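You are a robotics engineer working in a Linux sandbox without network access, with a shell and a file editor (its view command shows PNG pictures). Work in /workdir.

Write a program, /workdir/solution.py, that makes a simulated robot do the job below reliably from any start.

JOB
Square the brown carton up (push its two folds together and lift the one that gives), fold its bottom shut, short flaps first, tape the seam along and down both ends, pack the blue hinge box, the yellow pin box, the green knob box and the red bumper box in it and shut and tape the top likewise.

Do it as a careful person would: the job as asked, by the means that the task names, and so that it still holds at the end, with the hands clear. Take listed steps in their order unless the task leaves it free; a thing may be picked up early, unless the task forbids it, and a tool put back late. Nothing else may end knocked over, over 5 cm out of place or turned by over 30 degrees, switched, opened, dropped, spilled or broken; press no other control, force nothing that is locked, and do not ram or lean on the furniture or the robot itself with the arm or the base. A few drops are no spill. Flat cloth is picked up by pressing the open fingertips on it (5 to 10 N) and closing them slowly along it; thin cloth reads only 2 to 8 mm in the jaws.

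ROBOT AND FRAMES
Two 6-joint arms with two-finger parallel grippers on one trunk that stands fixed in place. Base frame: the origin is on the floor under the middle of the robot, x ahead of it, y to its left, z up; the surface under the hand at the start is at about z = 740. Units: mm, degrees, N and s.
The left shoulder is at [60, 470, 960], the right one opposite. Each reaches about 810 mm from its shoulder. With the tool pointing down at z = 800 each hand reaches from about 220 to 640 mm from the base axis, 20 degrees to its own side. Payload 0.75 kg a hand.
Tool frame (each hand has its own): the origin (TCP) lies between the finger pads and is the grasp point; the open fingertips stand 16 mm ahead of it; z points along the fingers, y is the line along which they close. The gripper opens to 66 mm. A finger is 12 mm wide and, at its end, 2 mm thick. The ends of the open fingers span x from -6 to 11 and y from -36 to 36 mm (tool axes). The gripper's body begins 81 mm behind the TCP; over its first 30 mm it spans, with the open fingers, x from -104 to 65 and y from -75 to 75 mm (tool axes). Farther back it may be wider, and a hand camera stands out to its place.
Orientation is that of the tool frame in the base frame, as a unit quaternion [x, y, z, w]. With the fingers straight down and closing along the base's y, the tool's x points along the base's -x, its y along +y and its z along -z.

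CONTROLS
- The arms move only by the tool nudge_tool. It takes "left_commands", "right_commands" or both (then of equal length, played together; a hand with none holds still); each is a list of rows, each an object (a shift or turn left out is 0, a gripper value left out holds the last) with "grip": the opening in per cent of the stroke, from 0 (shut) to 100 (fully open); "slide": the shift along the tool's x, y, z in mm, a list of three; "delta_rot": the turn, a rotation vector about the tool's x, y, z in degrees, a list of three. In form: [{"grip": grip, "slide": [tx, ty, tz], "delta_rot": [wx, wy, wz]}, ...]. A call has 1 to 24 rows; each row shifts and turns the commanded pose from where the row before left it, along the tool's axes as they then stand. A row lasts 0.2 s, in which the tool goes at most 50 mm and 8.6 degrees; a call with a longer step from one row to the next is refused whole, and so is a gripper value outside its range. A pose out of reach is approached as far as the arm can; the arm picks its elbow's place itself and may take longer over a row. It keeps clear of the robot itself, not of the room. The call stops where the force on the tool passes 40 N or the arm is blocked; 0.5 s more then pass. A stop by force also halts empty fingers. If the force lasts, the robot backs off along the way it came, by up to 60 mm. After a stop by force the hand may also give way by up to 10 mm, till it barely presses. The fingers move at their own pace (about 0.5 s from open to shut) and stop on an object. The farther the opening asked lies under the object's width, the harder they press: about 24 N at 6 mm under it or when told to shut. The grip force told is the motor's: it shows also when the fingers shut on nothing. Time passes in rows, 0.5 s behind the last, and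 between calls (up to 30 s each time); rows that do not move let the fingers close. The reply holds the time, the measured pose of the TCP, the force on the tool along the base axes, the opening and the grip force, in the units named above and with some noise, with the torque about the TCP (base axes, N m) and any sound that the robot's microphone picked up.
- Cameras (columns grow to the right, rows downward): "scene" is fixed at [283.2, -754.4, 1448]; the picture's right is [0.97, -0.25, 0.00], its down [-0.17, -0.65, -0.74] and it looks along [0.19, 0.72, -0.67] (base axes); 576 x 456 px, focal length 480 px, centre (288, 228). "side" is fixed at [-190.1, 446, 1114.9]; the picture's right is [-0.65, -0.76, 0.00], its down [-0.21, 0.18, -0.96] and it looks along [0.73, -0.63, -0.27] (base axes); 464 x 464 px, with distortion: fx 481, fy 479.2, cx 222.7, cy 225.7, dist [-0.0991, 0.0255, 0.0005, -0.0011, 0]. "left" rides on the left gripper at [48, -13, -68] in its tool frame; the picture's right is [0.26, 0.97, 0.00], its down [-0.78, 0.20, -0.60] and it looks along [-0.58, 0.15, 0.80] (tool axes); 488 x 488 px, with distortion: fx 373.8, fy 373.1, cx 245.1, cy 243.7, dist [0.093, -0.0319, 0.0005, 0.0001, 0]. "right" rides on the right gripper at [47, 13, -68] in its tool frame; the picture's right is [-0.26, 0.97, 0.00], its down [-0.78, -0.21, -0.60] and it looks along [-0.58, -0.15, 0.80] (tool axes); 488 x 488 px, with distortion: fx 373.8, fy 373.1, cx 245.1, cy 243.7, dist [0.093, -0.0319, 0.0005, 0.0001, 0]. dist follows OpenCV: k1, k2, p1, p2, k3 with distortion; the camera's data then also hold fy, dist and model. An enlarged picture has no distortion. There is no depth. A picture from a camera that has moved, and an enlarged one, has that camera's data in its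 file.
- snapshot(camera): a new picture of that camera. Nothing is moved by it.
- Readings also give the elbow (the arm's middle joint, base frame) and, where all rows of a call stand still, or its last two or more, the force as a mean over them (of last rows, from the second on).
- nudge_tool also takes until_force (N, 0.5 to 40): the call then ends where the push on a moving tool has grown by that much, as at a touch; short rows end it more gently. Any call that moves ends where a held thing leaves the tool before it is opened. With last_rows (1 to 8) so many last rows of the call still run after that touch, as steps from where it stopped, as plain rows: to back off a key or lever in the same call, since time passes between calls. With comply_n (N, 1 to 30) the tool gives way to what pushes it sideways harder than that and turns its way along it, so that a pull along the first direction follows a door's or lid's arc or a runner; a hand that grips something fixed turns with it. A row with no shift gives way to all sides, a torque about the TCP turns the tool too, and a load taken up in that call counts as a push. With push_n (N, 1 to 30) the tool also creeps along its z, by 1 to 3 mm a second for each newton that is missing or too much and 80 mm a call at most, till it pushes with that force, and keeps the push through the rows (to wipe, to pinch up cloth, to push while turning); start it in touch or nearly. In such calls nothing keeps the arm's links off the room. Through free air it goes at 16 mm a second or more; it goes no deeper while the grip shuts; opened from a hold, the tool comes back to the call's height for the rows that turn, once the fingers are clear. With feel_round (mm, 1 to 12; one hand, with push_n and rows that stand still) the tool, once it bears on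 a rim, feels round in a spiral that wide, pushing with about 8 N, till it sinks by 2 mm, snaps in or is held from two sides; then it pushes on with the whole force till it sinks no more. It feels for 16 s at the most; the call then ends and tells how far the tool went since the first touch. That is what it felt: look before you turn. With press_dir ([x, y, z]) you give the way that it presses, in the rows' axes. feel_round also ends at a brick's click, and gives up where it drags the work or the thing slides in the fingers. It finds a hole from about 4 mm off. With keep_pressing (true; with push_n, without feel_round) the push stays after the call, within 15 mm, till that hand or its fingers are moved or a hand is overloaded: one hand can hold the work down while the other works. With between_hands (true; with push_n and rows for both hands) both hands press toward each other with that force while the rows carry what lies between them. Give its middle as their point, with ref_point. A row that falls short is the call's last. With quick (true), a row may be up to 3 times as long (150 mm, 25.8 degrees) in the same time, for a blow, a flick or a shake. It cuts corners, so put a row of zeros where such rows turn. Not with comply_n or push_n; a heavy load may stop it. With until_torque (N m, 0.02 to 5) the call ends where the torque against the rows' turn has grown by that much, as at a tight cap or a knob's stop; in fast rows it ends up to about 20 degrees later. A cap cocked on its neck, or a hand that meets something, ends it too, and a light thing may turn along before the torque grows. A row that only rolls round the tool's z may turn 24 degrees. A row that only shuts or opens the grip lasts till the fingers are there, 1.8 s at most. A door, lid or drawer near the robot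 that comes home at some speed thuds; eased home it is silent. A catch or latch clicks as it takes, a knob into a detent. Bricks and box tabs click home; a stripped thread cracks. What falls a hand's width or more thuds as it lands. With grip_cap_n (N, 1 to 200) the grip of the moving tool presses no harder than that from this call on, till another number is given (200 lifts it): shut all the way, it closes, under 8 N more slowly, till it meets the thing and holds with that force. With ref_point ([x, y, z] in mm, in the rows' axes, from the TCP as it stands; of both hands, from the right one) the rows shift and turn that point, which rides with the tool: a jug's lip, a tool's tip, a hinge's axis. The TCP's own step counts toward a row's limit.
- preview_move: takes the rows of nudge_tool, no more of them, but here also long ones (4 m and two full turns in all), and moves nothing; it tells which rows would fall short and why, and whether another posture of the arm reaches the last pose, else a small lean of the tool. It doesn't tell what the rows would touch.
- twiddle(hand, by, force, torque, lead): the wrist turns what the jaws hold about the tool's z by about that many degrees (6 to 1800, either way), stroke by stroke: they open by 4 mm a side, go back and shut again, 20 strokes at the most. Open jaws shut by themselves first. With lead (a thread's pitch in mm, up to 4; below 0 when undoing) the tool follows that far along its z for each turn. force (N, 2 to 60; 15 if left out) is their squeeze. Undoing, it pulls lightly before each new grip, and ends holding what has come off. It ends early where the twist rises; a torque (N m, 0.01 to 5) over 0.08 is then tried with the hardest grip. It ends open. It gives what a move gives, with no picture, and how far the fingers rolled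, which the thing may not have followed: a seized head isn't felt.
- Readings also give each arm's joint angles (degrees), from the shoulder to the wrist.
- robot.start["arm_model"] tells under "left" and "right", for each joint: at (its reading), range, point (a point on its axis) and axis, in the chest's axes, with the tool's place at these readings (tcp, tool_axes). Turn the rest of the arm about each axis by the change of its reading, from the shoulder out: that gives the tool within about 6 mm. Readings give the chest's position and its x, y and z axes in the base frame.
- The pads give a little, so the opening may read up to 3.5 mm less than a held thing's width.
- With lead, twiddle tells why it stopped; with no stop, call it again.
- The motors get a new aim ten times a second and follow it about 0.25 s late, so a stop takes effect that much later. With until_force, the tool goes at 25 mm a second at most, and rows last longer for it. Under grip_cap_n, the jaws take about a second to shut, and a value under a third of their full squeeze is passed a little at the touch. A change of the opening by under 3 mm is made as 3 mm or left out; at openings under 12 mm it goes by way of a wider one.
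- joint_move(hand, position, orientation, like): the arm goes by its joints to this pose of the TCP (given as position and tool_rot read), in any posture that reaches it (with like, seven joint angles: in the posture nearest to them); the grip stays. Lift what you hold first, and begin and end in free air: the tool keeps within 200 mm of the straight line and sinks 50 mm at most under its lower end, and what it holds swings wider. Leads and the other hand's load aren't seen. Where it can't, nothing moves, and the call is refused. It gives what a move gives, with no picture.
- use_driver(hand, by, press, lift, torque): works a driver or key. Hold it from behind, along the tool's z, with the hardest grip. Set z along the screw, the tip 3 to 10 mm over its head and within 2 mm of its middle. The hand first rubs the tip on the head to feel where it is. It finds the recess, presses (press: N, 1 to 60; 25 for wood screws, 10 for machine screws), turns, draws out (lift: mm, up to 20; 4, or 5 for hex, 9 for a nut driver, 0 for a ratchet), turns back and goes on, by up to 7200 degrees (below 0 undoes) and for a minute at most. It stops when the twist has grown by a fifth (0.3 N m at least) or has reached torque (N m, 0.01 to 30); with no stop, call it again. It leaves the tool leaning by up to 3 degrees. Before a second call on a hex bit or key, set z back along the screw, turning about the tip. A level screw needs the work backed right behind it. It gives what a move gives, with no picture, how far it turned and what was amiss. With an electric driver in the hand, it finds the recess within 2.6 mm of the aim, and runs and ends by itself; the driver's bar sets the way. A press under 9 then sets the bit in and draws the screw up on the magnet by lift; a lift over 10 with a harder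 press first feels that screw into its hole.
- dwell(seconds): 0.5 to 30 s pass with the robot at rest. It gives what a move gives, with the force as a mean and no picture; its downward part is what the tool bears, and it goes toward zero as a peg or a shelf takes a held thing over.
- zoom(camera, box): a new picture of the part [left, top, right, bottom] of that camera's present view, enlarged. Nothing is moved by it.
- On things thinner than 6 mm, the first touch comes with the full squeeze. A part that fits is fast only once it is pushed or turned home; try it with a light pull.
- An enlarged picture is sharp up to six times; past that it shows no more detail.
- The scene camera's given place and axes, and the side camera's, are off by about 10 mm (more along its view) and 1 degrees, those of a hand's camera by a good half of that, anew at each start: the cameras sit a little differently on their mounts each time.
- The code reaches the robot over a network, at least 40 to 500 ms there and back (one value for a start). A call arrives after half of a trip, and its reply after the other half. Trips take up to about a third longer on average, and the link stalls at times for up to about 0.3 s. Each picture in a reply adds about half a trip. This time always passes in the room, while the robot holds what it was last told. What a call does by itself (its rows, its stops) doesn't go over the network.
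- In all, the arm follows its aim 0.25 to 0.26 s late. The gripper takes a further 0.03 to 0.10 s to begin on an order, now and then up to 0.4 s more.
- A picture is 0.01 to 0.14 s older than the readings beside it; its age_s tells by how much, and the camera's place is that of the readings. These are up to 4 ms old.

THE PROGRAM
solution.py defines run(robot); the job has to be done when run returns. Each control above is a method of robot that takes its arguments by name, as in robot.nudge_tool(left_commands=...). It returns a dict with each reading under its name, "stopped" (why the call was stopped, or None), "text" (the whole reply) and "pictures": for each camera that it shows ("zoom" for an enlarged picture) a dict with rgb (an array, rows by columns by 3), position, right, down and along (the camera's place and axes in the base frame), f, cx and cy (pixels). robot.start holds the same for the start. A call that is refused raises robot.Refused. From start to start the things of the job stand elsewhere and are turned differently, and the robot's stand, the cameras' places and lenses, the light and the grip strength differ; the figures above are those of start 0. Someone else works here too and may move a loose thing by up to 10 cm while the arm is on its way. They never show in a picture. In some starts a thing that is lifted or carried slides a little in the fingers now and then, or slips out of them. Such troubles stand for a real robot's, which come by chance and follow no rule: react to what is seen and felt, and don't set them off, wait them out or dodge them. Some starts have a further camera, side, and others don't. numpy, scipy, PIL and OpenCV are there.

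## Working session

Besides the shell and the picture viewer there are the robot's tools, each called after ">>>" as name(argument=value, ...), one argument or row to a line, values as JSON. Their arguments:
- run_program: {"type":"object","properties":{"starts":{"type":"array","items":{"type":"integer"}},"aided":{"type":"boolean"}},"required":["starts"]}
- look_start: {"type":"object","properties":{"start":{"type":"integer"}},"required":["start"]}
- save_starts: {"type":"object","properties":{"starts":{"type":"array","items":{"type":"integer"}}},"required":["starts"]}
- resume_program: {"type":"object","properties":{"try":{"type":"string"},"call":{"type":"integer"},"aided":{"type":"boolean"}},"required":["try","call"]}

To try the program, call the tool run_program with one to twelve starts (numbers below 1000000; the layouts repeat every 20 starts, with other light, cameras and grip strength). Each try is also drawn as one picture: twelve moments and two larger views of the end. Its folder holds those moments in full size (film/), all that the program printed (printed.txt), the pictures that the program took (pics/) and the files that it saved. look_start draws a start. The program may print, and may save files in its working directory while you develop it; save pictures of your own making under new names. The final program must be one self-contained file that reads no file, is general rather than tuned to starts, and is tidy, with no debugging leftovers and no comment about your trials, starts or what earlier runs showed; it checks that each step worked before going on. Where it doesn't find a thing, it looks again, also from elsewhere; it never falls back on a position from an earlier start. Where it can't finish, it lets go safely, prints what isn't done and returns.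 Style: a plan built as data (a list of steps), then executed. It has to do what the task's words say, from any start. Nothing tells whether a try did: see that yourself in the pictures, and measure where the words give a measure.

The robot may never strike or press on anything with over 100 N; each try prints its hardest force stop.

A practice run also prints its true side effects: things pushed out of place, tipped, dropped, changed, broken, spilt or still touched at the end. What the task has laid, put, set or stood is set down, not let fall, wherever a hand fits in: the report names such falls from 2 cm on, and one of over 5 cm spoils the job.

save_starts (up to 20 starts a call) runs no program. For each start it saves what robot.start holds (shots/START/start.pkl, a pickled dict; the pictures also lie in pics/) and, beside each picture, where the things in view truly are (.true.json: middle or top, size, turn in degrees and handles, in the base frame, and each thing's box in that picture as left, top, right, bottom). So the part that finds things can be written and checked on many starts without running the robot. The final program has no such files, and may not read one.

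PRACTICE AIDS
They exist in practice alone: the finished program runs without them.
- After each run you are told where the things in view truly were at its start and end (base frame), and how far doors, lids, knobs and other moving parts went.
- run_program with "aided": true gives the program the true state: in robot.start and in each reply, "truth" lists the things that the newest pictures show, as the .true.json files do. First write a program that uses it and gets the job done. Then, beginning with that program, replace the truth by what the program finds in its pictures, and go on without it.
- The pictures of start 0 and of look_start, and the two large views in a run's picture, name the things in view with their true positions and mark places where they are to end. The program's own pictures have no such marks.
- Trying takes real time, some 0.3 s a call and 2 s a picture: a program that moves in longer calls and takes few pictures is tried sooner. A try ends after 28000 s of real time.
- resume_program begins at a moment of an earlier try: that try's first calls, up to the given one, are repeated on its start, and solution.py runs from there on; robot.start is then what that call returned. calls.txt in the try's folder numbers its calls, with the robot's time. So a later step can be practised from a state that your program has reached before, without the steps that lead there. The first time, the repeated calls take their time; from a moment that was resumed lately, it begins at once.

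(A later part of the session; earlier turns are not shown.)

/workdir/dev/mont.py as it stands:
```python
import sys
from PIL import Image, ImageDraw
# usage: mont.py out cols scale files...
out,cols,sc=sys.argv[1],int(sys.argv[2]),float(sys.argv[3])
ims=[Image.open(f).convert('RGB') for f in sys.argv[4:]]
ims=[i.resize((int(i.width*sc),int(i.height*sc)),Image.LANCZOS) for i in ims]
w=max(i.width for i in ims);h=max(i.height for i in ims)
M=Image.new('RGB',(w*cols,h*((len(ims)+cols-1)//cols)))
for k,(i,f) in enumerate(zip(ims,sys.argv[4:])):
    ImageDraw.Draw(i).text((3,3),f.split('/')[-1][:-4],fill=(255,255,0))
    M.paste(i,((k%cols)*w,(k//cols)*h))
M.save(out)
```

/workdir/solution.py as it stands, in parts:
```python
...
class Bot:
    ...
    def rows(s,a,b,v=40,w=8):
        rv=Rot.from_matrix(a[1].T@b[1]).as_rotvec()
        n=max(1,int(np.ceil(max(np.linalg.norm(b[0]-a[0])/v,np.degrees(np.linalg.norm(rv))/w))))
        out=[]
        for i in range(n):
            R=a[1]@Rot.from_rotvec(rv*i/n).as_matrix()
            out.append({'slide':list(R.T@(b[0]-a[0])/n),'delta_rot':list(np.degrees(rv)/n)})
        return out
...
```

View /workdir/tmp/a.png

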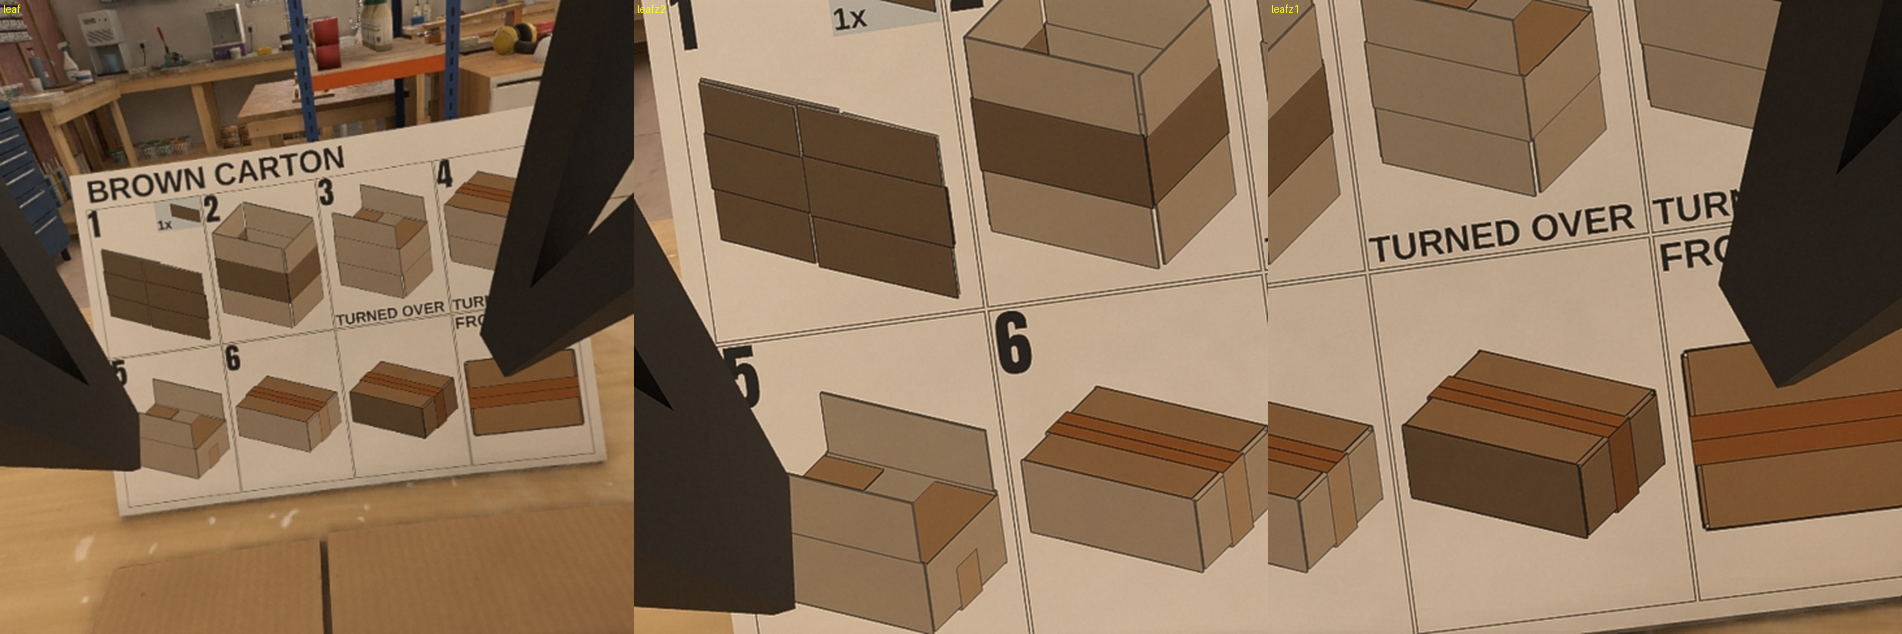

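View /workdir/tmp/b.png

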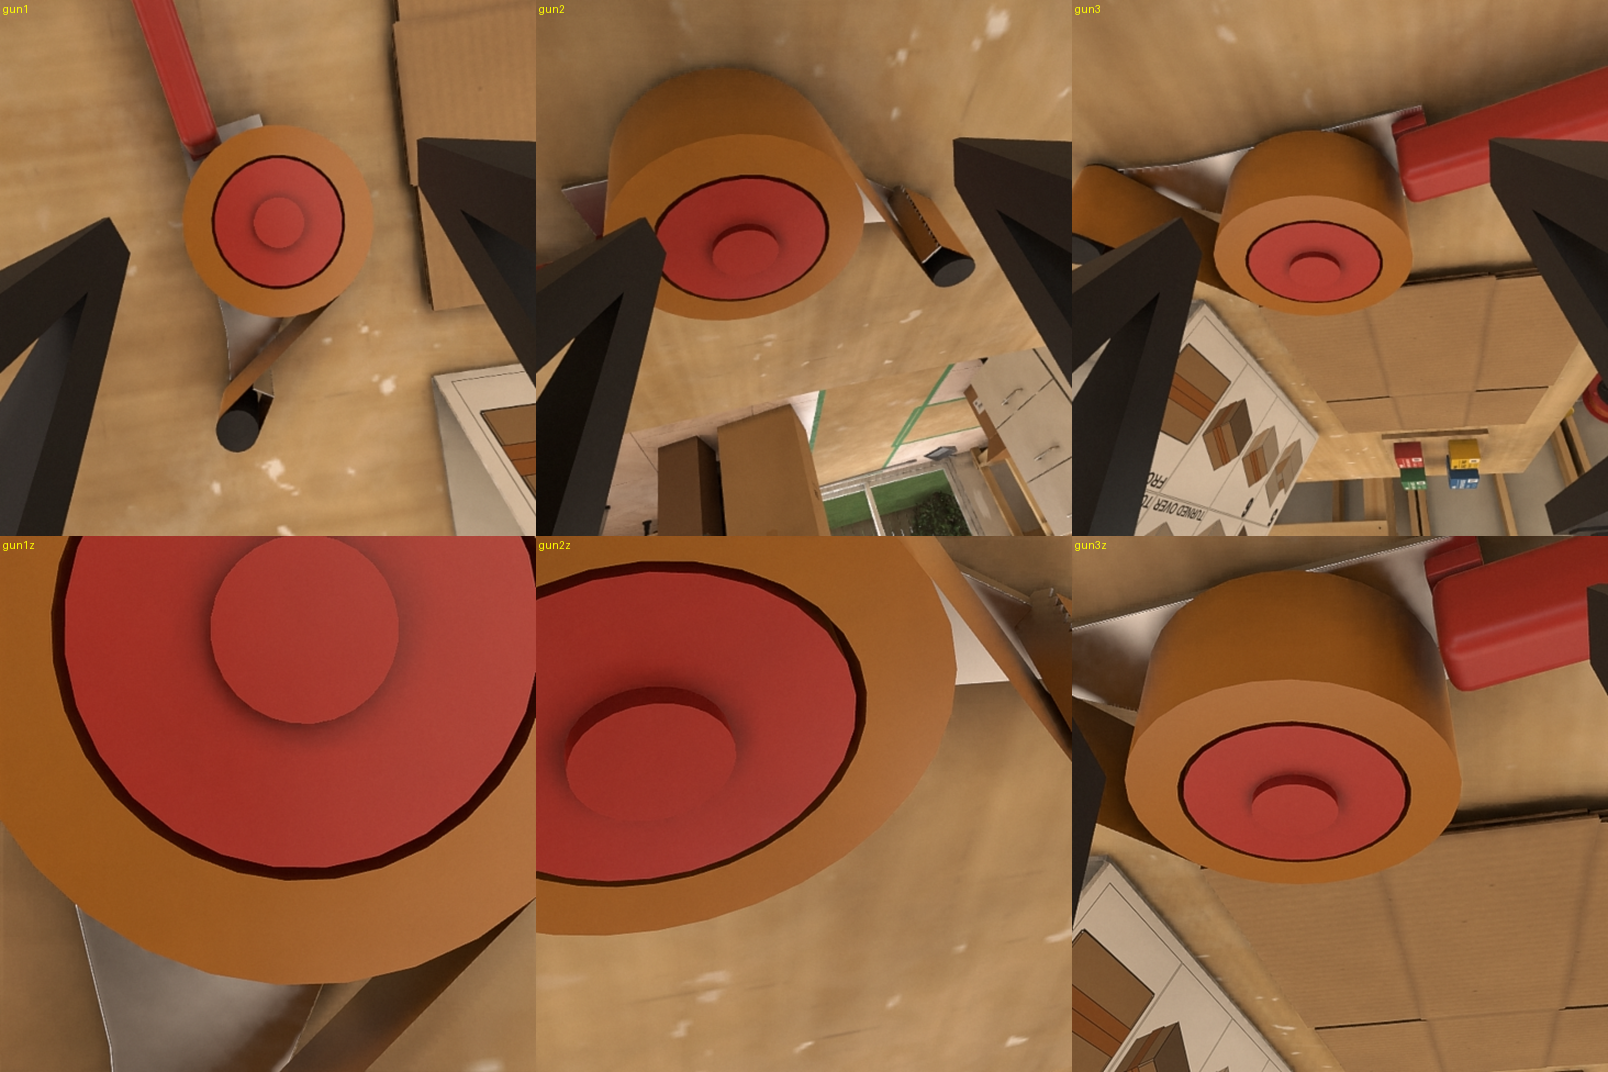

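```bash
cd /workdir
cat > dev/kin.py <<'E'
import numpy as np
from scipy.spatial.transform import Rotation as Rot
np.set_printoptions(precision=1,suppress=True,linewidth=200)
def unit(v):
    v=np.array(v,float); return v/np.linalg.norm(v)
def frame(z,y):
    z=unit(z); y=np.array(y,float); y=unit(y-z*(y@z)); return np.c_[np.cross(y,z),y,z]
def frame_x(z,x):
    z=unit(z); x=np.array(x,float); x=unit(x-z*(x@z)); return np.c_[x,np.cross(z,x),z]
def rx(a):
    c,s=np.cos(np.radians(a)),np.sin(np.radians(a)); return np.array([[1,0,0],[0,c,-s],[0,s,c]])
def ry(a):
    c,s=np.cos(np.radians(a)),np.sin(np.radians(a)); return np.array([[c,0,s],[0,1,0],[-s,0,c]])
def rz(a):
    c,s=np.cos(np.radians(a)),np.sin(np.radians(a)); return np.array([[c,-s,0],[s,c,0],[0,0,1]])
def rv(v): return Rot.from_rotvec(np.radians(v)).as_matrix()
def vr(R): return np.degrees(Rot.from_matrix(R).as_rotvec())
SH={'left':np.array([60,470,960.]),'right':np.array([60,-470,960.])}
MIR={'left':np.array([-1,1,1,-1,1,-1.]),'right':np.ones(6)}
UP=np.array([59.55,0,300.]); FORE=300.; HAND=199.7
LO=np.array([-175,-104,2,-175,-105,-175.]); HI=np.array([175,70,178,175,126,175.])
def q6(h,a): return np.delete(np.array(a,float),2)*MIR[h]
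def fk(h,q,full=False):
    R1=rz(q[0]); R2=R1@ry(q[1]); e=SH[h]+R2@UP; R3=R2@ry(q[2]); w=e+R3[:,2]*FORE
    R4=R3@rz(q[3]); R5=R4@ry(q[4]); R=R5@rz(q[5]); p=w+R[:,2]*HAND
    if full: return p,R,[SH[h],SH[h],e,w,w,w],[R1[:,2],R1[:,1],R1[:,1],R3[:,2],R4[:,1],R[:,2]]
    return p,R
def ik(h,p,R,near=None):
    w=np.array(p,float)-R[:,2]*HAND-SH[h]
    q1=np.degrees(np.arctan2(w[1],w[0])); r=np.hypot(w[0],w[1]); d=np.linalg.norm(w); a=np.linalg.norm(UP)
    c=(a*a+d*d-FORE**2)/(2*a*d)
    if abs(c)>1: return None
    up=np.arctan2(r,w[2])-np.arccos(c)
    fo=np.degrees(np.arctan2(r-a*np.sin(up),w[2]-a*np.cos(up)))%360
    q2=np.degrees(up-np.arctan2(UP[0],UP[2])); q3=fo-q2
    M=(rz(q1)@ry(fo)).T@R
    sols=[]
    for s in(1,-1):
        q=np.array([q1,q2,q3,np.degrees(np.arctan2(s*M[1,2],s*M[0,2])),s*np.degrees(np.arccos(np.clip(M[2,2],-1,1))),np.degrees(np.arctan2(s*M[2,1],-s*M[2,0]))])
        sols.append(q)
    if near is None: return sols[0]
    q=min(sols,key=lambda q:np.abs((q-near+180)%360-180).sum())
    return near+(q-near+180)%360-180
def margin(q): return -99 if q is None else min((q-LO).min(),(HI-q).min())
E
cat > dev/bot.py <<'E'
import json,pickle,time
from PIL import Image
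class Bot:
    def __init__(s,robot):
        s.r=robot; s.last=robot.start; s.n=0
        s.cmd={h:s.pose(h) for h in('left','right')}
    def pose(s,h):
        return np.array(s.last[h+'_position'],float),Rot.from_quat(s.last[h+'_tool_rot']).as_matrix()
    def q(s,h): return q6(h,s.last[h+'_joint angles'])
    def play(s,paths,v=40,w=8,grip=None,quiet=False,**kw):
        """paths: hand -> list of (p,R) waypoints of equal length"""
        cur={h:s.cmd[h] for h in paths}; rows={h:[] for h in paths}; qs={h:s.q(h) for h in paths}; poses={h:[] for h in paths}
        for k in range(len(next(iter(paths.values())))):
            tg={h:(np.array(paths[h][k][0],float),cur[h][1] if paths[h][k][1] is None else paths[h][k][1]) for h in paths}
            n=max(1,*[int(np.ceil(max(np.linalg.norm(tg[h][0]-cur[h][0])/v,np.linalg.norm(vr(cur[h][1].T@tg[h][1]))/w))) for h in paths])
            for h in paths:
                d=(tg[h][0]-cur[h][0])/n; t=vr(cur[h][1].T@tg[h][1])/n
                for i in range(n):
                    rows[h].append({'slide':[float(x) for x in cur[h][1].T@d],'delta_rot':[float(x) for x in t]})
                    cur[h]=(cur[h][0]+d,cur[h][1]@rv(t)); poses[h].append(cur[h])
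                    q=ik(h,*cur[h],qs[h])
                    if margin(q)<0.5: raise RuntimeError(f'{h} out of reach at {cur[h][0]} q {q} (wp {k})')
                    qs[h]=q
        for h,g in (grip or {}).items(): rows[h][0]['grip']=g
        N=len(next(iter(rows.values())))
        for i in range(0,N,24):
            s.last=s.r.nudge_tool(**{h+'_commands':rows[h][i:i+24] for h in paths},**kw); s.n+=1
            if s.last['stopped']: break
        for h in paths:
            s.cmd[h]=s.pose(h) if s.last['stopped'] else cur[h]
            q,Q=s.pose(h)
            if not quiet or s.last['stopped']: print(f'#{s.n}',h[0],'at',q,'err',q-cur[h][0],vr(Q@cur[h][1].T),'F',s.last[h+'_wrist_force'],'w',s.last[h+'_gripper_width'],s.last['stopped'] or '')
        return s.last
    def go(s,h,p,R=None,grip=None,**kw):
        return s.play({h:[(p,R)]},grip=None if grip is None else {h:grip},**kw)
    def grip(s,h,g,**kw):
        s.last=s.r.nudge_tool(**{h+'_commands':[{'grip':g}]},**kw); s.n+=1
        print(f'#{s.n}',h[0],'grip',s.last[h+'_gripper_width'],s.last[h+'_grasp_force'])
    def jm(s,h,p,R,like=None):
        q=ik(h,p,R,like)
        s.last=s.r.joint_move(hand=h,position=[float(x) for x in p],orientation=[float(x) for x in Rot.from_matrix(R).as_quat()],like=[float(x) for x in np.insert(q*MIR[h],2,0)]); s.n+=1
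        s.cmd[h]=(np.array(p,float),R)
    def snap(s,cam,name=None,box=None):
        r=s.r.snapshot(camera=cam) if box is None else s.r.zoom(camera=cam,box=box); s.n+=1
        p=r['pictures'][cam if box is None else 'zoom']
        s.shot=r
        if name:
            Image.fromarray(p['rgb']).save(name+'.png')
            pickle.dump({'pic':p,'cam':cam,'read':{k:v for k,v in s.last.items() if k not in('pictures','text')},'truth':r.get('truth')},open(name+'.pkl','wb'))
        return p
def look_pose(h,campos,target,yhint):
    sgn=1 if h=='right' else -1
    cp=np.array([47.5,13*sgn,-68.]); al=unit([-0.58,-0.15*sgn,0.80])
    R=frame(np.array(target,float)-campos,yhint)@frame(al,[0,1,0]).T
    return np.array(campos)-R@cp,R
E
cat > dev/mk.sh <<'E'
#!/bin/bash
cd /workdir; cat dev/kin.py dev/bot.py "$@" > solution.py
E
chmod +x dev/mk.sh
python3 - <<'E'
import sys,pickle; sys.path.insert(0,'dev')
from kin import *
for i in range(0,20,4):
    s=pickle.load(open(f'shots/{i}/start.pkl','rb'))
    for h in('left','right'):
        q=q6(h,s['arm_model'][h]['at']); p,R=fk(h,q)
        Q=Rot.from_quat(s[h+'_tool_rot']).as_matrix()
        c=s['pictures'][h]
        print(h,p-s[h+'_position'],vr(R@Q.T),ik(h,p,R,q)-q,Q.T@(c['position']-s[h+'_position']),np.round(Q.T@c['along'],3).tolist(),c['f'],c['cx'],c['dist'].tolist())
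E
cat > dev/e1.py <<'E'
def run(robot):
    b=Bot(robot); rng=np.random.default_rng(1)
    D=frame([0,0,-1],[0,1,0])
    b.play({'left':[([250,420,1050],D)],'right':[([250,-420,1050],D)]})
    b.snap('scene','scene')
    for h,sg in(('right',-1),('left',1)):
        k=0
        while k<28:
            c=np.array([rng.uniform(200,520),rng.uniform(-500,50) if sg<0 else rng.uniform(-100,350),rng.uniform(950,1200)])
            t=np.array([rng.uniform(350,620),rng.uniform(-450,100) if sg<0 else rng.uniform(-250,200),745])
            a=rng.uniform(-180,180) if k%2 else rng.uniform(-60,60)
            p,R=look_pose(h,c,t,rz(a)@[0,1,0]); q=ik(h,p,R)
            if margin(q)<5 or p[2]<900 or p[0]>540 or abs(q[3])>110 or R[2,2]>-0.3: continue
            try: b.jm(h,p,R)
            except robot.Refused as e: print(e); continue
            b.last=robot.dwell(seconds=0.5)
            b.snap(h,f'{h}{k:02d}'); k+=1
        b.jm(h,[250,420*sg,1050],D)
E
dev/mk.sh dev/e1.py
```

```text
left [-0.2 -0.  -0.2] [-0.1  0.  -0.1] [ 0. -0.  0. -0. -0.  0.] [ 47.5 -12.6 -67.1] [-0.578, 0.152, 0.802] 373.8 245.1 [0.093, -0.0319, 0.0005, 0.0001, 0.0]
right [0.  0.2 0.1] [-0.   0.1 -0. ] [ 0. -0. -0. -0. -0.  0.] [ 46.6  13.2 -68.3] [-0.577, -0.153, 0.802] 373.8 245.1 [0.093, -0.0319, 0.0005, 0.0001, 0.0]
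left [-0.1 -0.   0.2] [-0.1  0.   0. ] [-0.  0.  0.  0. -0.  0.] [ 48.  -12.4 -67.2] [-0.576, 0.153, 0.803] 373.8 245.1 [0.093, -0.0319, 0.0005, 0.0001, 0.0]
right [-0.1 -0.  -0. ] [ 0.1  0.1 -0. ] [-0. -0.  0.  0. -0.  0.] [ 46.1  11.9 -64.8] [-0.576, -0.152, 0.803] 373.8 245.1 [0.093, -0.0319, 0.0005, 0.0001, 0.0]
left [-0.1  0.1  0.1] [-0.   0.1  0. ] [ 0.  0. -0. -0. -0.  0.] [ 47.9 -12.8 -67.2] [-0.576, 0.153, 0.803] 373.8 245.1 [0.093, -0.0319, 0.0005, 0.0001, 0.0]
right [0.  0.  0.2] [0.1 0.1 0. ] [-0.  0. -0. -0.  0.  0.] [ 47.7  11.6 -68.8] [-0.576, -0.152, 0.803] 373.8 245.1 [0.093, -0.0319, 0.0005, 0.0001, 0.0]
left [-0.1  0.  -0.1] [ 0. -0. -0.] [ 0.  0.  0.  0. -0.  0.] [ 47.  -13.  -66.8] [-0.577, 0.154, 0.802] 373.8 245.1 [0.093, -0.0319, 0.0005, 0.0001, 0.0]
right [-0.  -0.   0.2] [0.1 0.1 0.1] [ 0. -0. -0. -0.  0.  0.] [ 46.4  12.8 -69.2] [-0.576, -0.151, 0.803] 373.8 245.1 [0.093, -0.0319, 0.0005, 0.0001, 0.0]
left [-0.1  0.   0.1] [-0.  0.  0.] [ 0.  0.  0. -0. -0. -0.] [ 47.5 -13.  -67. ] [-0.577, 0.153, 0.802] 373.8 245.1 [0.093, -0.0319, 0.0005, 0.0001, 0.0]
right [-0.3  0.1 -0.2] [-0.  0.  0.] [ 0.  0.  0.  0. -0. -0.] [ 47.1  11.7 -68.4] [-0.578, -0.153, 0.802] 373.8 245.1 [0.093, -0.0319, 0.0005, 0.0001, 0.0]
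```

>>> run_program(
  starts=[17,5],
)

```text
start 17: the program ran to its end; ended at 233 s after 172 calls; force stops 0; side effects: none; picture: runs/006_start17/film.png
truly, at the start (base frame, mm): brown carton middle [440.0, -150.0, 742.0], turned -90.0 degrees; blue hinge box middle [395.0, 180.0, 769.0], turned -90.0 degrees; brown carton inside top [395.0, -150.0, 828.0], turned -90.0 degrees; yellow pin box middle [395.0, 65.0, 764.0], turned -90.0 degrees; green knob box middle [485.0, 180.0, 769.0], turned -90.0 degrees; red bumper box middle [485.0, 65.0, 761.0], turned -90.0 degrees; spares board middle [440.0, 125.0, 744.0], turned -90.0 degrees; brown carton left bottom flap middle [350.0, -115.0, 749.0], turned to 0.0 degrees (shut 90.0, open 0.0); brown carton front bottom flap middle [346.0, -150.0, 742.0], turned to 0.0 degrees (shut 90.0, open 0.0); brown carton left wall middle [440.0, -115.0, 749.0], turned to 2.0 degrees (shut 90.0, open 0.0); brown carton back bottom flap middle [346.0, -320.0, 752.0], turned to 0.0 degrees (shut 90.0, open 0.0); brown carton back wall middle [440.0, -320.0, 752.0], turned to 178.0 degrees (shut 90.0, open 0.0); brown carton right bottom flap middle [350.0, -355.0, 745.0], turned to -0.0 degrees (shut 90.0, open 0.0); brown carton left top flap middle [530.0, -115.0, 749.0], turned to 0.0 degrees (shut 90.0, open 0.0); brown carton front top flap middle [534.0, -150.0, 742.0], turned to 0.0 degrees (shut 90.0, open 0.0); brown carton right wall middle [440.0, -355.0, 745.0], turned to 2.0 degrees (shut 90.0, open 0.0)
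truly, at the end (base frame, mm): brown carton middle [440.0, -150.0, 742.0], turned -90.0 degrees; blue hinge box middle [395.0, 180.0, 769.0], turned -90.0 degrees; brown carton inside top [395.0, -150.0, 828.0], turned -90.0 degrees; yellow pin box middle [395.0, 65.0, 764.0], turned -90.0 degrees; green knob box middle [485.0, 180.0, 769.0], turned -90.0 degrees; red bumper box middle [485.0, 65.0, 761.0], turned -90.0 degrees; brown carton right bottom flap middle [350.0, -355.0, 745.0], turned to -0.0 degrees (shut 90.0, open 0.0); brown carton back bottom flap middle [346.0, -320.0, 752.0], turned to 0.0 degrees (shut 90.0, open 0.0); brown carton right wall middle [440.0, -355.0, 745.0], turned to 2.0 degrees (shut 90.0, open 0.0); brown carton back wall middle [440.0, -320.0, 752.0], turned to 178.0 degrees (shut 90.0, open 0.0); red tape gun middle [470.0, -550.0, 769.0], turned 10.0 degrees; brown carton right top flap middle [530.0, -355.0, 745.0], turned to -0.0 degrees (shut 90.0, open 0.0); brown carton front bottom flap middle [346.0, -150.0, 742.0], turned to 0.0 degrees (shut 90.0, open 0.0); brown carton back top flap middle [534.0, -320.0, 752.0], turned to 0.0 degrees (shut 90.0, open 0.0); brown carton left bottom flap middle [350.0, -115.0, 749.0], turned to 0.0 degrees (shut 90.0, open 0.0)
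truly, parts that move: brown carton left bottom flap turns from 90 (shut) to 0 (open) degrees: 0 at the start, 0 to 0 on the way, 0 at the end; brown carton front bottom flap turns from 90 (shut) to 0 (open) degrees: 0 at the start, 0 to 0 on the way, 0 at the end; brown carton left wall turns from 90 (shut) to 0 (open) degrees: 2 at the start, 2 to 2 on the way, 2 at the end; brown carton back bottom flap turns from 90 (shut) to 0 (open) degrees: 0 at the start, 0 to 0 on the way, 0 at the end; brown carton back wall turns from 90 (shut) to 0 (open) degrees: 178 at the start, 178 to 178 on the way, 178 at the end; brown carton right bottom flap turns from 90 (shut) to 0 (open) degrees: -0 at the start, -0 to -0 on the way, -0 at the end; brown carton left top flap turns from 90 (shut) to 0 (open) degrees: 0 at the start, 0 to 0 on the way, 0 at the end; brown carton front top flap turns from 90 (shut) to 0 (open) degrees: 0 at the start, 0 to 0 on the way, 0 at the end
#1 l at [ 250.3  419.7 1049.4] err [ 0.3 -0.3 -0.6] [-0.7 -0.1  0.1] F [3.8, -3.0, 2.4] w 66.0 
#1 r at [ 251.9 -416.7 1049.4] err [ 1.9  3.3 -0.6] [ 0.3 -0.1 -0. ] F [3.8, 3.5, 3.1] w 66.0

start 5: the program ran to its end; ended at 224 s after 172 calls; force stops 0; side effects: none; picture: runs/006_start5/film.png
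truly, at the start (base frame, mm): brown carton middle [431.0, -179.0, 742.0], turned -107.0 degrees; blue hinge box middle [412.0, 192.0, 769.0], turned -97.0 degrees; brown carton inside top [388.0, -166.0, 828.0], turned -107.0 degrees; yellow pin box middle [397.0, 78.0, 764.0], turned -97.0 degrees; green knob box middle [502.0, 181.0, 769.0], turned -97.0 degrees; red bumper box middle [487.0, 66.0, 761.0], turned -97.0 degrees; brown carton left bottom flap middle [356.0, -119.0, 749.0], turned to 0.0 degrees (shut 90.0, open 0.0); brown carton front bottom flap middle [341.0, -151.0, 742.0], turned to 0.0 degrees (shut 90.0, open 0.0); spares board middle [450.0, 132.0, 744.0], turned -97.0 degrees; brown carton left wall middle [441.0, -146.0, 749.0], turned to 2.0 degrees (shut 90.0, open 0.0); brown carton back bottom flap middle [291.0, -314.0, 752.0], turned to 0.0 degrees (shut 90.0, open 0.0); brown carton back wall middle [381.0, -342.0, 752.0], turned to 178.0 degrees (shut 90.0, open 0.0); brown carton left top flap middle [527.0, -173.0, 749.0], turned to 0.0 degrees (shut 90.0, open 0.0); brown carton right bottom flap middle [284.0, -348.0, 745.0], turned to -0.0 degrees (shut 90.0, open 0.0); brown carton front top flap middle [521.0, -207.0, 742.0], turned to 0.0 degrees (shut 90.0, open 0.0); brown carton right wall middle [370.0, -375.0, 745.0], turned to 2.0 degrees (shut 90.0, open 0.0)
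truly, at the end (base frame, mm): brown carton middle [431.0, -179.0, 742.0], turned -107.0 degrees; blue hinge box middle [412.0, 192.0, 769.0], turned -97.0 degrees; brown carton inside top [388.0, -166.0, 828.0], turned -107.0 degrees; yellow pin box middle [397.0, 78.0, 764.0], turned -97.0 degrees; green knob box middle [502.0, 181.0, 769.0], turned -97.0 degrees; red bumper box middle [487.0, 66.0, 761.0], turned -97.0 degrees; brown carton right bottom flap middle [284.0, -348.0, 745.0], turned to -0.0 degrees (shut 90.0, open 0.0); brown carton back bottom flap middle [291.0, -314.0, 752.0], turned to 0.0 degrees (shut 90.0, open 0.0); brown carton right wall middle [370.0, -375.0, 745.0], turned to 2.0 degrees (shut 90.0, open 0.0); brown carton back wall middle [381.0, -342.0, 752.0], turned to 178.0 degrees (shut 90.0, open 0.0); brown carton right top flap middle [456.0, -402.0, 745.0], turned to -0.0 degrees (shut 90.0, open 0.0); brown carton back top flap middle [470.0, -369.0, 752.0], turned to 0.0 degrees (shut 90.0, open 0.0); red tape gun middle [475.0, -562.0, 769.0], turned 0.0 degrees; brown carton front bottom flap middle [341.0, -151.0, 742.0], turned to 0.0 degrees (shut 90.0, open 0.0); brown carton left bottom flap middle [356.0, -119.0, 749.0], turned to 0.0 degrees (shut 90.0, open 0.0); brown carton left wall middle [441.0, -146.0, 749.0], turned to 2.0 degrees (shut 90.0, open 0.0)
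truly, parts that move: brown carton left bottom flap turns from 90 (shut) to 0 (open) degrees: 0 at the start, 0 to 0 on the way, 0 at the end; brown carton front bottom flap turns from 90 (shut) to 0 (open) degrees: 0 at the start, 0 to 0 on the way, 0 at the end; brown carton left wall turns from 90 (shut) to 0 (open) degrees: 2 at the start, 2 to 2 on the way, 2 at the end; brown carton back bottom flap turns from 90 (shut) to 0 (open) degrees: 0 at the start, 0 to 0 on the way, 0 at the end; brown carton back wall turns from 90 (shut) to 0 (open) degrees: 178 at the start, 178 to 178 on the way, 178 at the end; brown carton left top flap turns from 90 (shut) to 0 (open) degrees: 0 at the start, 0 to 0 on the way, 0 at the end; brown carton right bottom flap turns from 90 (shut) to 0 (open) degrees: -0 at the start, -0 to -0 on the way, -0 at the end; brown carton front top flap turns from 90 (shut) to 0 (open) degrees: 0 at the start, 0 to 0 on the way, 0 at the end
#1 l at [ 251.6  418.2 1049.3] err [ 1.6 -1.8 -0.7] [-0.5 -0.3  0.3] F [3.3, -1.4, 2.2] w 66.0 
#1 r at [ 250.8 -416.3 1049.3] err [ 0.8  3.7 -0.7] [ 0.5 -0.2 -0.2] F [5.0, 1.0, 3.7] w 66.0
```

```bash
cd /workdir; python3 dev/mont.py tmp/a.png 6 0.5 runs/006_start17/right0[0-5].png runs/006_start17/right1[0-5].png runs/006_start17/left0[0-5].png  runs/006_start17/left1[0-5].png
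cat > dev/ba.py <<'E'
import sys,pickle,glob,cv2,time; sys.path.insert(0,'dev')
from kin import *
from scipy.optimize import least_squares
from scipy.sparse import lil_matrix
run=sys.argv[1]
S=[pickle.load(open(f,'rb')) for f in sorted(glob.glob(run+'/right*.pkl')+glob.glob(run+'/left*.pkl'))]
sift=cv2.SIFT_create(1500,contrastThreshold=0.015)
for s in S:
    p=s['pic']; g=cv2.cvtColor(p['rgb'],cv2.COLOR_RGB2GRAY)
    kp,de=sift.detectAndCompute(g,None)
    K=np.array([[p['f'],0,p['cx']],[0,p['fy'],p['cy']],[0,0,1]])
    uv=np.array([k.pt for k in kp])+0.25
    s['xy']=cv2.undistortPoints(uv[:,None],K,p['dist'])[:,0]; s['de']=np.sqrt(de/de.sum(1,keepdims=True))
    s['C']=p['position']; s['R']=Rot.from_matrix(np.c_[p['right'],p['down'],p['along']]).as_matrix()
    s['ray']=np.c_[s['xy'],np.ones(len(uv))]@s['R'].T; s['ray']/=np.linalg.norm(s['ray'],axis=1)[:,None]
M=[]
for i,a in enumerate(S):
    for j,b in enumerate(S[:i]):
        sim=a['de']@b['de'].T
        o=np.argsort(-sim,1)[:,:2]; d=np.sqrt(np.maximum(2-2*np.take_along_axis(sim,o,1),0))
        ok=(d[:,0]<0.75*d[:,1])&(sim.argmax(0)[o[:,0]]==np.arange(len(o)))
        ia=np.where(ok)[0]; ib=o[ok,0]
        keep=np.linalg.norm(a['xy'][ia]-b['xy'][ib],axis=1)>0.02
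        ia,ib=ia[keep],ib[keep]
        if len(ia)<12: continue
        E,m=cv2.findEssentialMat(a['xy'][ia],b['xy'][ib],np.eye(3),cv2.RANSAC,0.999,1.0/374)
        if m is None or m.sum()<10: continue
        m=m[:,0]>0
        M+= [(i,x,j,y) for x,y in zip(ia[m],ib[m])]
print(len(M),'matches')
pickle.dump((S,M),open(run+'/match.pk','wb'))
E
time python3 dev/ba.py runs/006_start17;  python3 dev/ba.py runs/006_start5
```

```text
45225 matches
36709 matches
real	0m47.700s
user	1m30.222s
sys	0m0.662s
```

View /workdir/tmp/a.png

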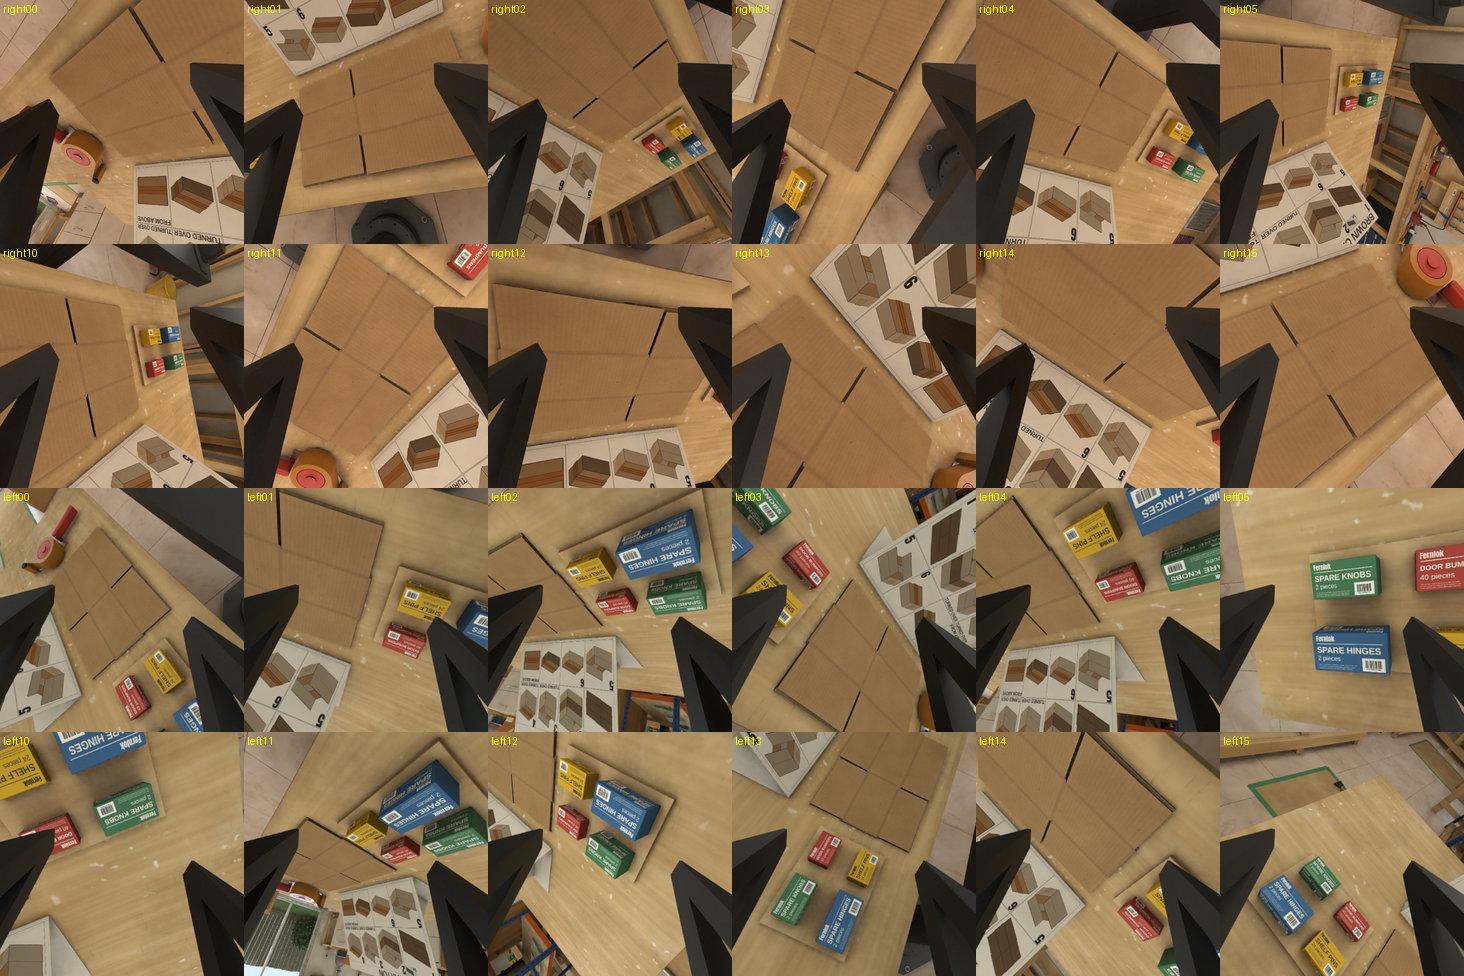

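```bash
cd /workdir; cat > dev/ba2.py <<'E'
import sys,pickle; sys.path.insert(0,'dev')
from kin import *
import scipy.sparse as sp
from scipy.optimize import least_squares
run=sys.argv[1]
S,M=pickle.load(open(run+'/match.pk','rb')); M=np.array(M)
I,J=M[:,0],M[:,2]
A=np.array([[*S[i]['xy'][x],1] for i,x in M[:,:2]]); B=np.array([[*S[i]['xy'][x],1] for i,x in M[:,2:]])
A/=np.linalg.norm(A,axis=1)[:,None]; B/=np.linalg.norm(B,axis=1)[:,None]
C=np.array([s['C'] for s in S]); R=np.array([s['R'] for s in S]); C0,R0=C.copy(),R.copy()
def lin(C,R):
    a=np.einsum('nij,nj->ni',R[I],A); b=np.einsum('nij,nj->ni',R[J],B); t=C[J]-C[I]
    ab=np.cross(a,b); e=(t*ab).sum(1); ga=np.cross(b,t); gb=np.cross(t,a)
    Ja=np.cross(a,ga); Jb=np.cross(b,gb); n=np.sqrt((Ja**2).sum(1)+(Jb**2).sum(1))/374
    tt=t/np.linalg.norm(t,axis=1)[:,None]; abp=ab-tt*(ab*tt).sum(1)[:,None]
    return e/n,np.c_[-abp,Ja*np.pi/180,abp,Jb*np.pi/180]/n[:,None]
N=len(S); cols=np.c_[I[:,None]*6+np.arange(6),J[:,None]*6+np.arange(6)]
for sc in [20,10,10,5,5,3,2,2,1,1,.7,.5,.5,.5,.5,.5,.5,.5]:
    r,Jv=lin(C,R); w=1/(1+(r/sc)**2)/sc
    Jm=sp.csr_matrix(((Jv*w[:,None]).ravel(),(np.repeat(np.arange(len(r)),12),cols.ravel())),shape=(len(r),6*N))
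    P=np.tile([1/10**2]*3+[1/4**2]*3,N); x0=np.c_[C-C0,[vr(R[i]@R0[i].T) for i in range(N)]].ravel()
    H=(Jm.T@Jm).toarray()+np.diag(P)
    d=-np.linalg.solve(H,Jm.T@(r*w)+P*x0).reshape(N,6)
    C=C+d[:,:3]; R=np.array([rv(d[i,3:])@R[i] for i in range(N)])
print('median px',np.median(abs(r)),(abs(r)<1).mean())
cnt=np.bincount(np.r_[I,J],np.r_[abs(r)<1,abs(r)<1],N)
pickle.dump([dict(h=s['cam'],q=q6(s['cam'],s['read'][s['cam']+'_joint angles']),p=np.array(s['read'][s['cam']+'_position']),Q=Rot.from_quat(s['read'][s['cam']+'_tool_rot']).as_matrix(),F=s['read'][s['cam']+'_wrist_force'],C0=C0[i],R0=R0[i],C=C[i],R=R[i],n=cnt[i]) for i,s in enumerate(S)],open(run+'/poses.pk','wb'))
E
cat > dev/ba3.py <<'E'
import sys,pickle; sys.path.insert(0,'dev')
from kin import *
from scipy.optimize import least_squares
np.set_printoptions(precision=2)
P=[p for p in pickle.load(open(sys.argv[1]+'/poses.pk','rb')) if p['n']>250]
print(len(P))
def grav(h,q):
    p,R,pts,ax=fk(h,q,True)
    ms=[(1,0.8,(pts[1]+pts[2])/2),(2,0.32,pts[2]+(pts[3]-pts[2])*.35),(3,0.42,pts[2]+(pts[3]-pts[2])*.83),(4,.12,pts[3]+R[:,2]*45),(5,0.6,pts[3]+R[:,2]*110-R[:,0]*15)]
    return np.array([sum(ax[j]@np.cross((c-pts[j])/1000,[0,0,-9.81*m]) for k,m,c in ms if k>=j) for j in range(6)])
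for p in P:
    p['g']=grav(p['h'],p['q']); f,F=fk(p['h'],p['q']); p['cm']=F.T@(p['C0']-f); p['Rm']=F.T@p['R0']
def res(x,mode):
    out=[]
    for p in P:
        y=x[7:31] if p['h']=='left' else x[31:]
        dq=y[:6]+(y[12:18]*p['g'] if mode>0 else 0)+(y[18:24]*np.tanh(p['g']/0.03) if mode>1 else 0)
        f,F=fk(p['h'],p['q']+dq)
        c=f+F@(p['cm']+y[6:9]); R=F@rv(y[9:12])@p['Rm']
        G=rv(x[:3]); ct=G@(p['C']-[400,0,900])*(1+x[6]/100)+[400,0,900]+x[3:6]
        out.append(np.r_[ct-c,vr(G@p['R']@R.T)*5])
    return np.array(out)
for mode in (0,1,2):
    r=least_squares(lambda x:np.r_[res(x,mode).ravel(),x*0.05],np.zeros(55),loss='soft_l1'); e=res(r.x,mode)
    print('mode',mode,'rms',np.sqrt((e**2).mean(0))/[1,1,1,5,5,5],'gauge',r.x[:7])
    for y in(r.x[7:31],r.x[31:]): print('  off',y[:6],'mount',y[6:12],'k',y[12:18],'play',y[18:])
E
for s in 17 5; do python3 dev/ba2.py runs/006_start$s; python3 dev/ba3.py runs/006_start$s; done
```

```text
median px 0.13929160358668205 0.9477722498618021
52
mode 0 rms [0.66 0.3  0.74 0.12 0.13 0.04] gauge [-0.13 -0.28  0.5  -1.6   1.47 -6.39  0.38]
  off [-0.04  0.43 -0.15  0.72  1.84  3.57] mount [ 7.7  -2.44 10.47  0.44  0.42 -0.62] k [ 0.  0. -0. -0. -0. -0.] play [-0.  0. -0.  0.  0. -0.]
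  off [ 0.18 -0.02  0.07  0.05  0.86 -4.43] mount [-3.88 -0.53  3.67 -0.08  0.06 -0.57] k [0. 0. 0. 0. 0. 0.] play [0. 0. 0. 0. 0. 0.]
mode 1 rms [0.61 0.31 0.7  0.08 0.1  0.04] gauge [-0.15 -0.21  0.48 -1.97  0.95 -6.88  0.4 ]
  off [-0.08  0.56 -0.21  0.67  1.83  2.83] mount [ 7.85 -1.68 10.53  0.44  0.41  0.09] k [-0.   -0.01  0.01 -0.1  -0.04 -0.41] play [-0.  0.  0.  0.  0.  0.]
  off [ 0.15 -0.24  0.2   0.08  0.89 -5.2 ] mount [-4.   -0.09  3.69 -0.11  0.08  0.15] k [ 0.    0.03 -0.02  0.59  0.36  1.39] play [0. 0. 0. 0. 0. 0.]
mode 2 rms [0.62 0.3  0.7  0.08 0.1  0.04] gauge [-0.15 -0.21  0.48 -1.95  0.96 -6.88  0.41]
  off [-0.08  0.28 -0.1   0.67  1.83  2.77] mount [ 7.86 -1.63 10.53  0.44  0.41  0.15] k [-0.   -0.01  0.01 -0.13 -0.06  0.14] play [-0.    0.28 -0.1   0.01  0.01 -0.03]
  off [ 0.15 -0.12  0.1   0.08  0.89 -5.25] mount [-4.01 -0.05  3.69 -0.11  0.08  0.19] k [-0.    0.03 -0.02  0.53  0.42  1.89] play [ 0.   -0.12  0.1   0.02 -0.02 -0.03]
median px 0.15633369654461937 0.94061401836062
53
mode 0 rms [0.62 0.7  0.87 0.1  0.13 0.06] gauge [ 0.45 -0.25  0.1  -1.37 -0.85 -4.65 -0.59]
  off [-1.14  0.34  0.01  2.5  -0.79 -6.94] mount [-0.33  5.05 -1.85 -0.41 -0.24  3.69] k [-0. -0.  0. -0.  0.  0.] play [ 0. -0.  0. -0.  0.  0.]
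  off [ 0.46  0.63  0.01 -2.24  0.56 -6.44] mount [ 1.89  5.86  8.9  -0.16 -0.1   7.43] k [0. 0. 0. 0. 0. 0.] play [0. 0. 0. 0. 0. 0.]
mode 1 rms [0.61 0.64 0.88 0.08 0.11 0.07] gauge [ 0.48 -0.25  0.09 -1.36 -0.71 -4.76 -0.61]
  off [-1.14  0.33  0.1   2.52 -0.8  -6.57] mount [-0.35  4.74 -1.71 -0.4  -0.2   3.35] k [-0.   -0.   -0.03  0.3   0.24  1.12] play [-0. -0.  0.  0.  0.  0.]
  off [ 0.48  0.61 -0.05 -2.24  0.5  -5.94] mount [ 2.05  5.43  8.94 -0.17 -0.08  7.  ] k [-0.    0.    0.03 -0.25 -0.03 -2.1 ] play [0. 0. 0. 0. 0. 0.]
mode 2 rms [0.61 0.66 0.88 0.07 0.11 0.07] gauge [ 0.48 -0.26  0.08 -1.36 -0.72 -4.71 -0.61]
  off [-1.14  0.16  0.04  2.52 -0.8  -6.75] mount [-0.32  4.89 -1.73 -0.4  -0.2   3.53] k [-0.   -0.   -0.03  0.39  0.33  1.48] play [-0.    0.16  0.04 -0.04 -0.02 -0.02]
  off [ 0.48  0.3  -0.01 -2.24  0.51 -6.62] mount [ 1.84  6.04  8.92 -0.17 -0.08  7.69] k [ 0.    0.    0.02 -0.31  0.19 -2.5 ] play [-0.    0.3  -0.01  0.02 -0.06  0.03]
```

```bash
cd /workdir
cat > dev/e2.py <<'E'
def run(robot):
    b=Bot(robot)
    D=frame([0,0,-1],[0,1,0])
    b.play({'left':[([300,300,1050],D)],'right':[([380,-300,950],D)]})
    for g in (100,75,50,25,0):
        b.grip('right',g); b.snap('right',f'g{g}')
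    b.grip('right',100)
    b.go('right',[350,-80,980],D)
    p,R=look_pose('left',[350,230,1070],[350,-80,1070],[1,0,0]); print(ik('left',p,R))
    b.jm('left',p,R); b.last=robot.dwell(seconds=.5)
    for a in (0,90):
        b.go('right',[350,-80,980],rz(a)@D)
        b.snap('left',f'v{a}')
    b.grip('right',0); b.snap('left',f'v90c')
    b.go('right',[350,-80,980],rz(-45)@D); b.snap('left',f'v-45c')
E
dev/mk.sh dev/e2.py
```

```text
(no output)
```

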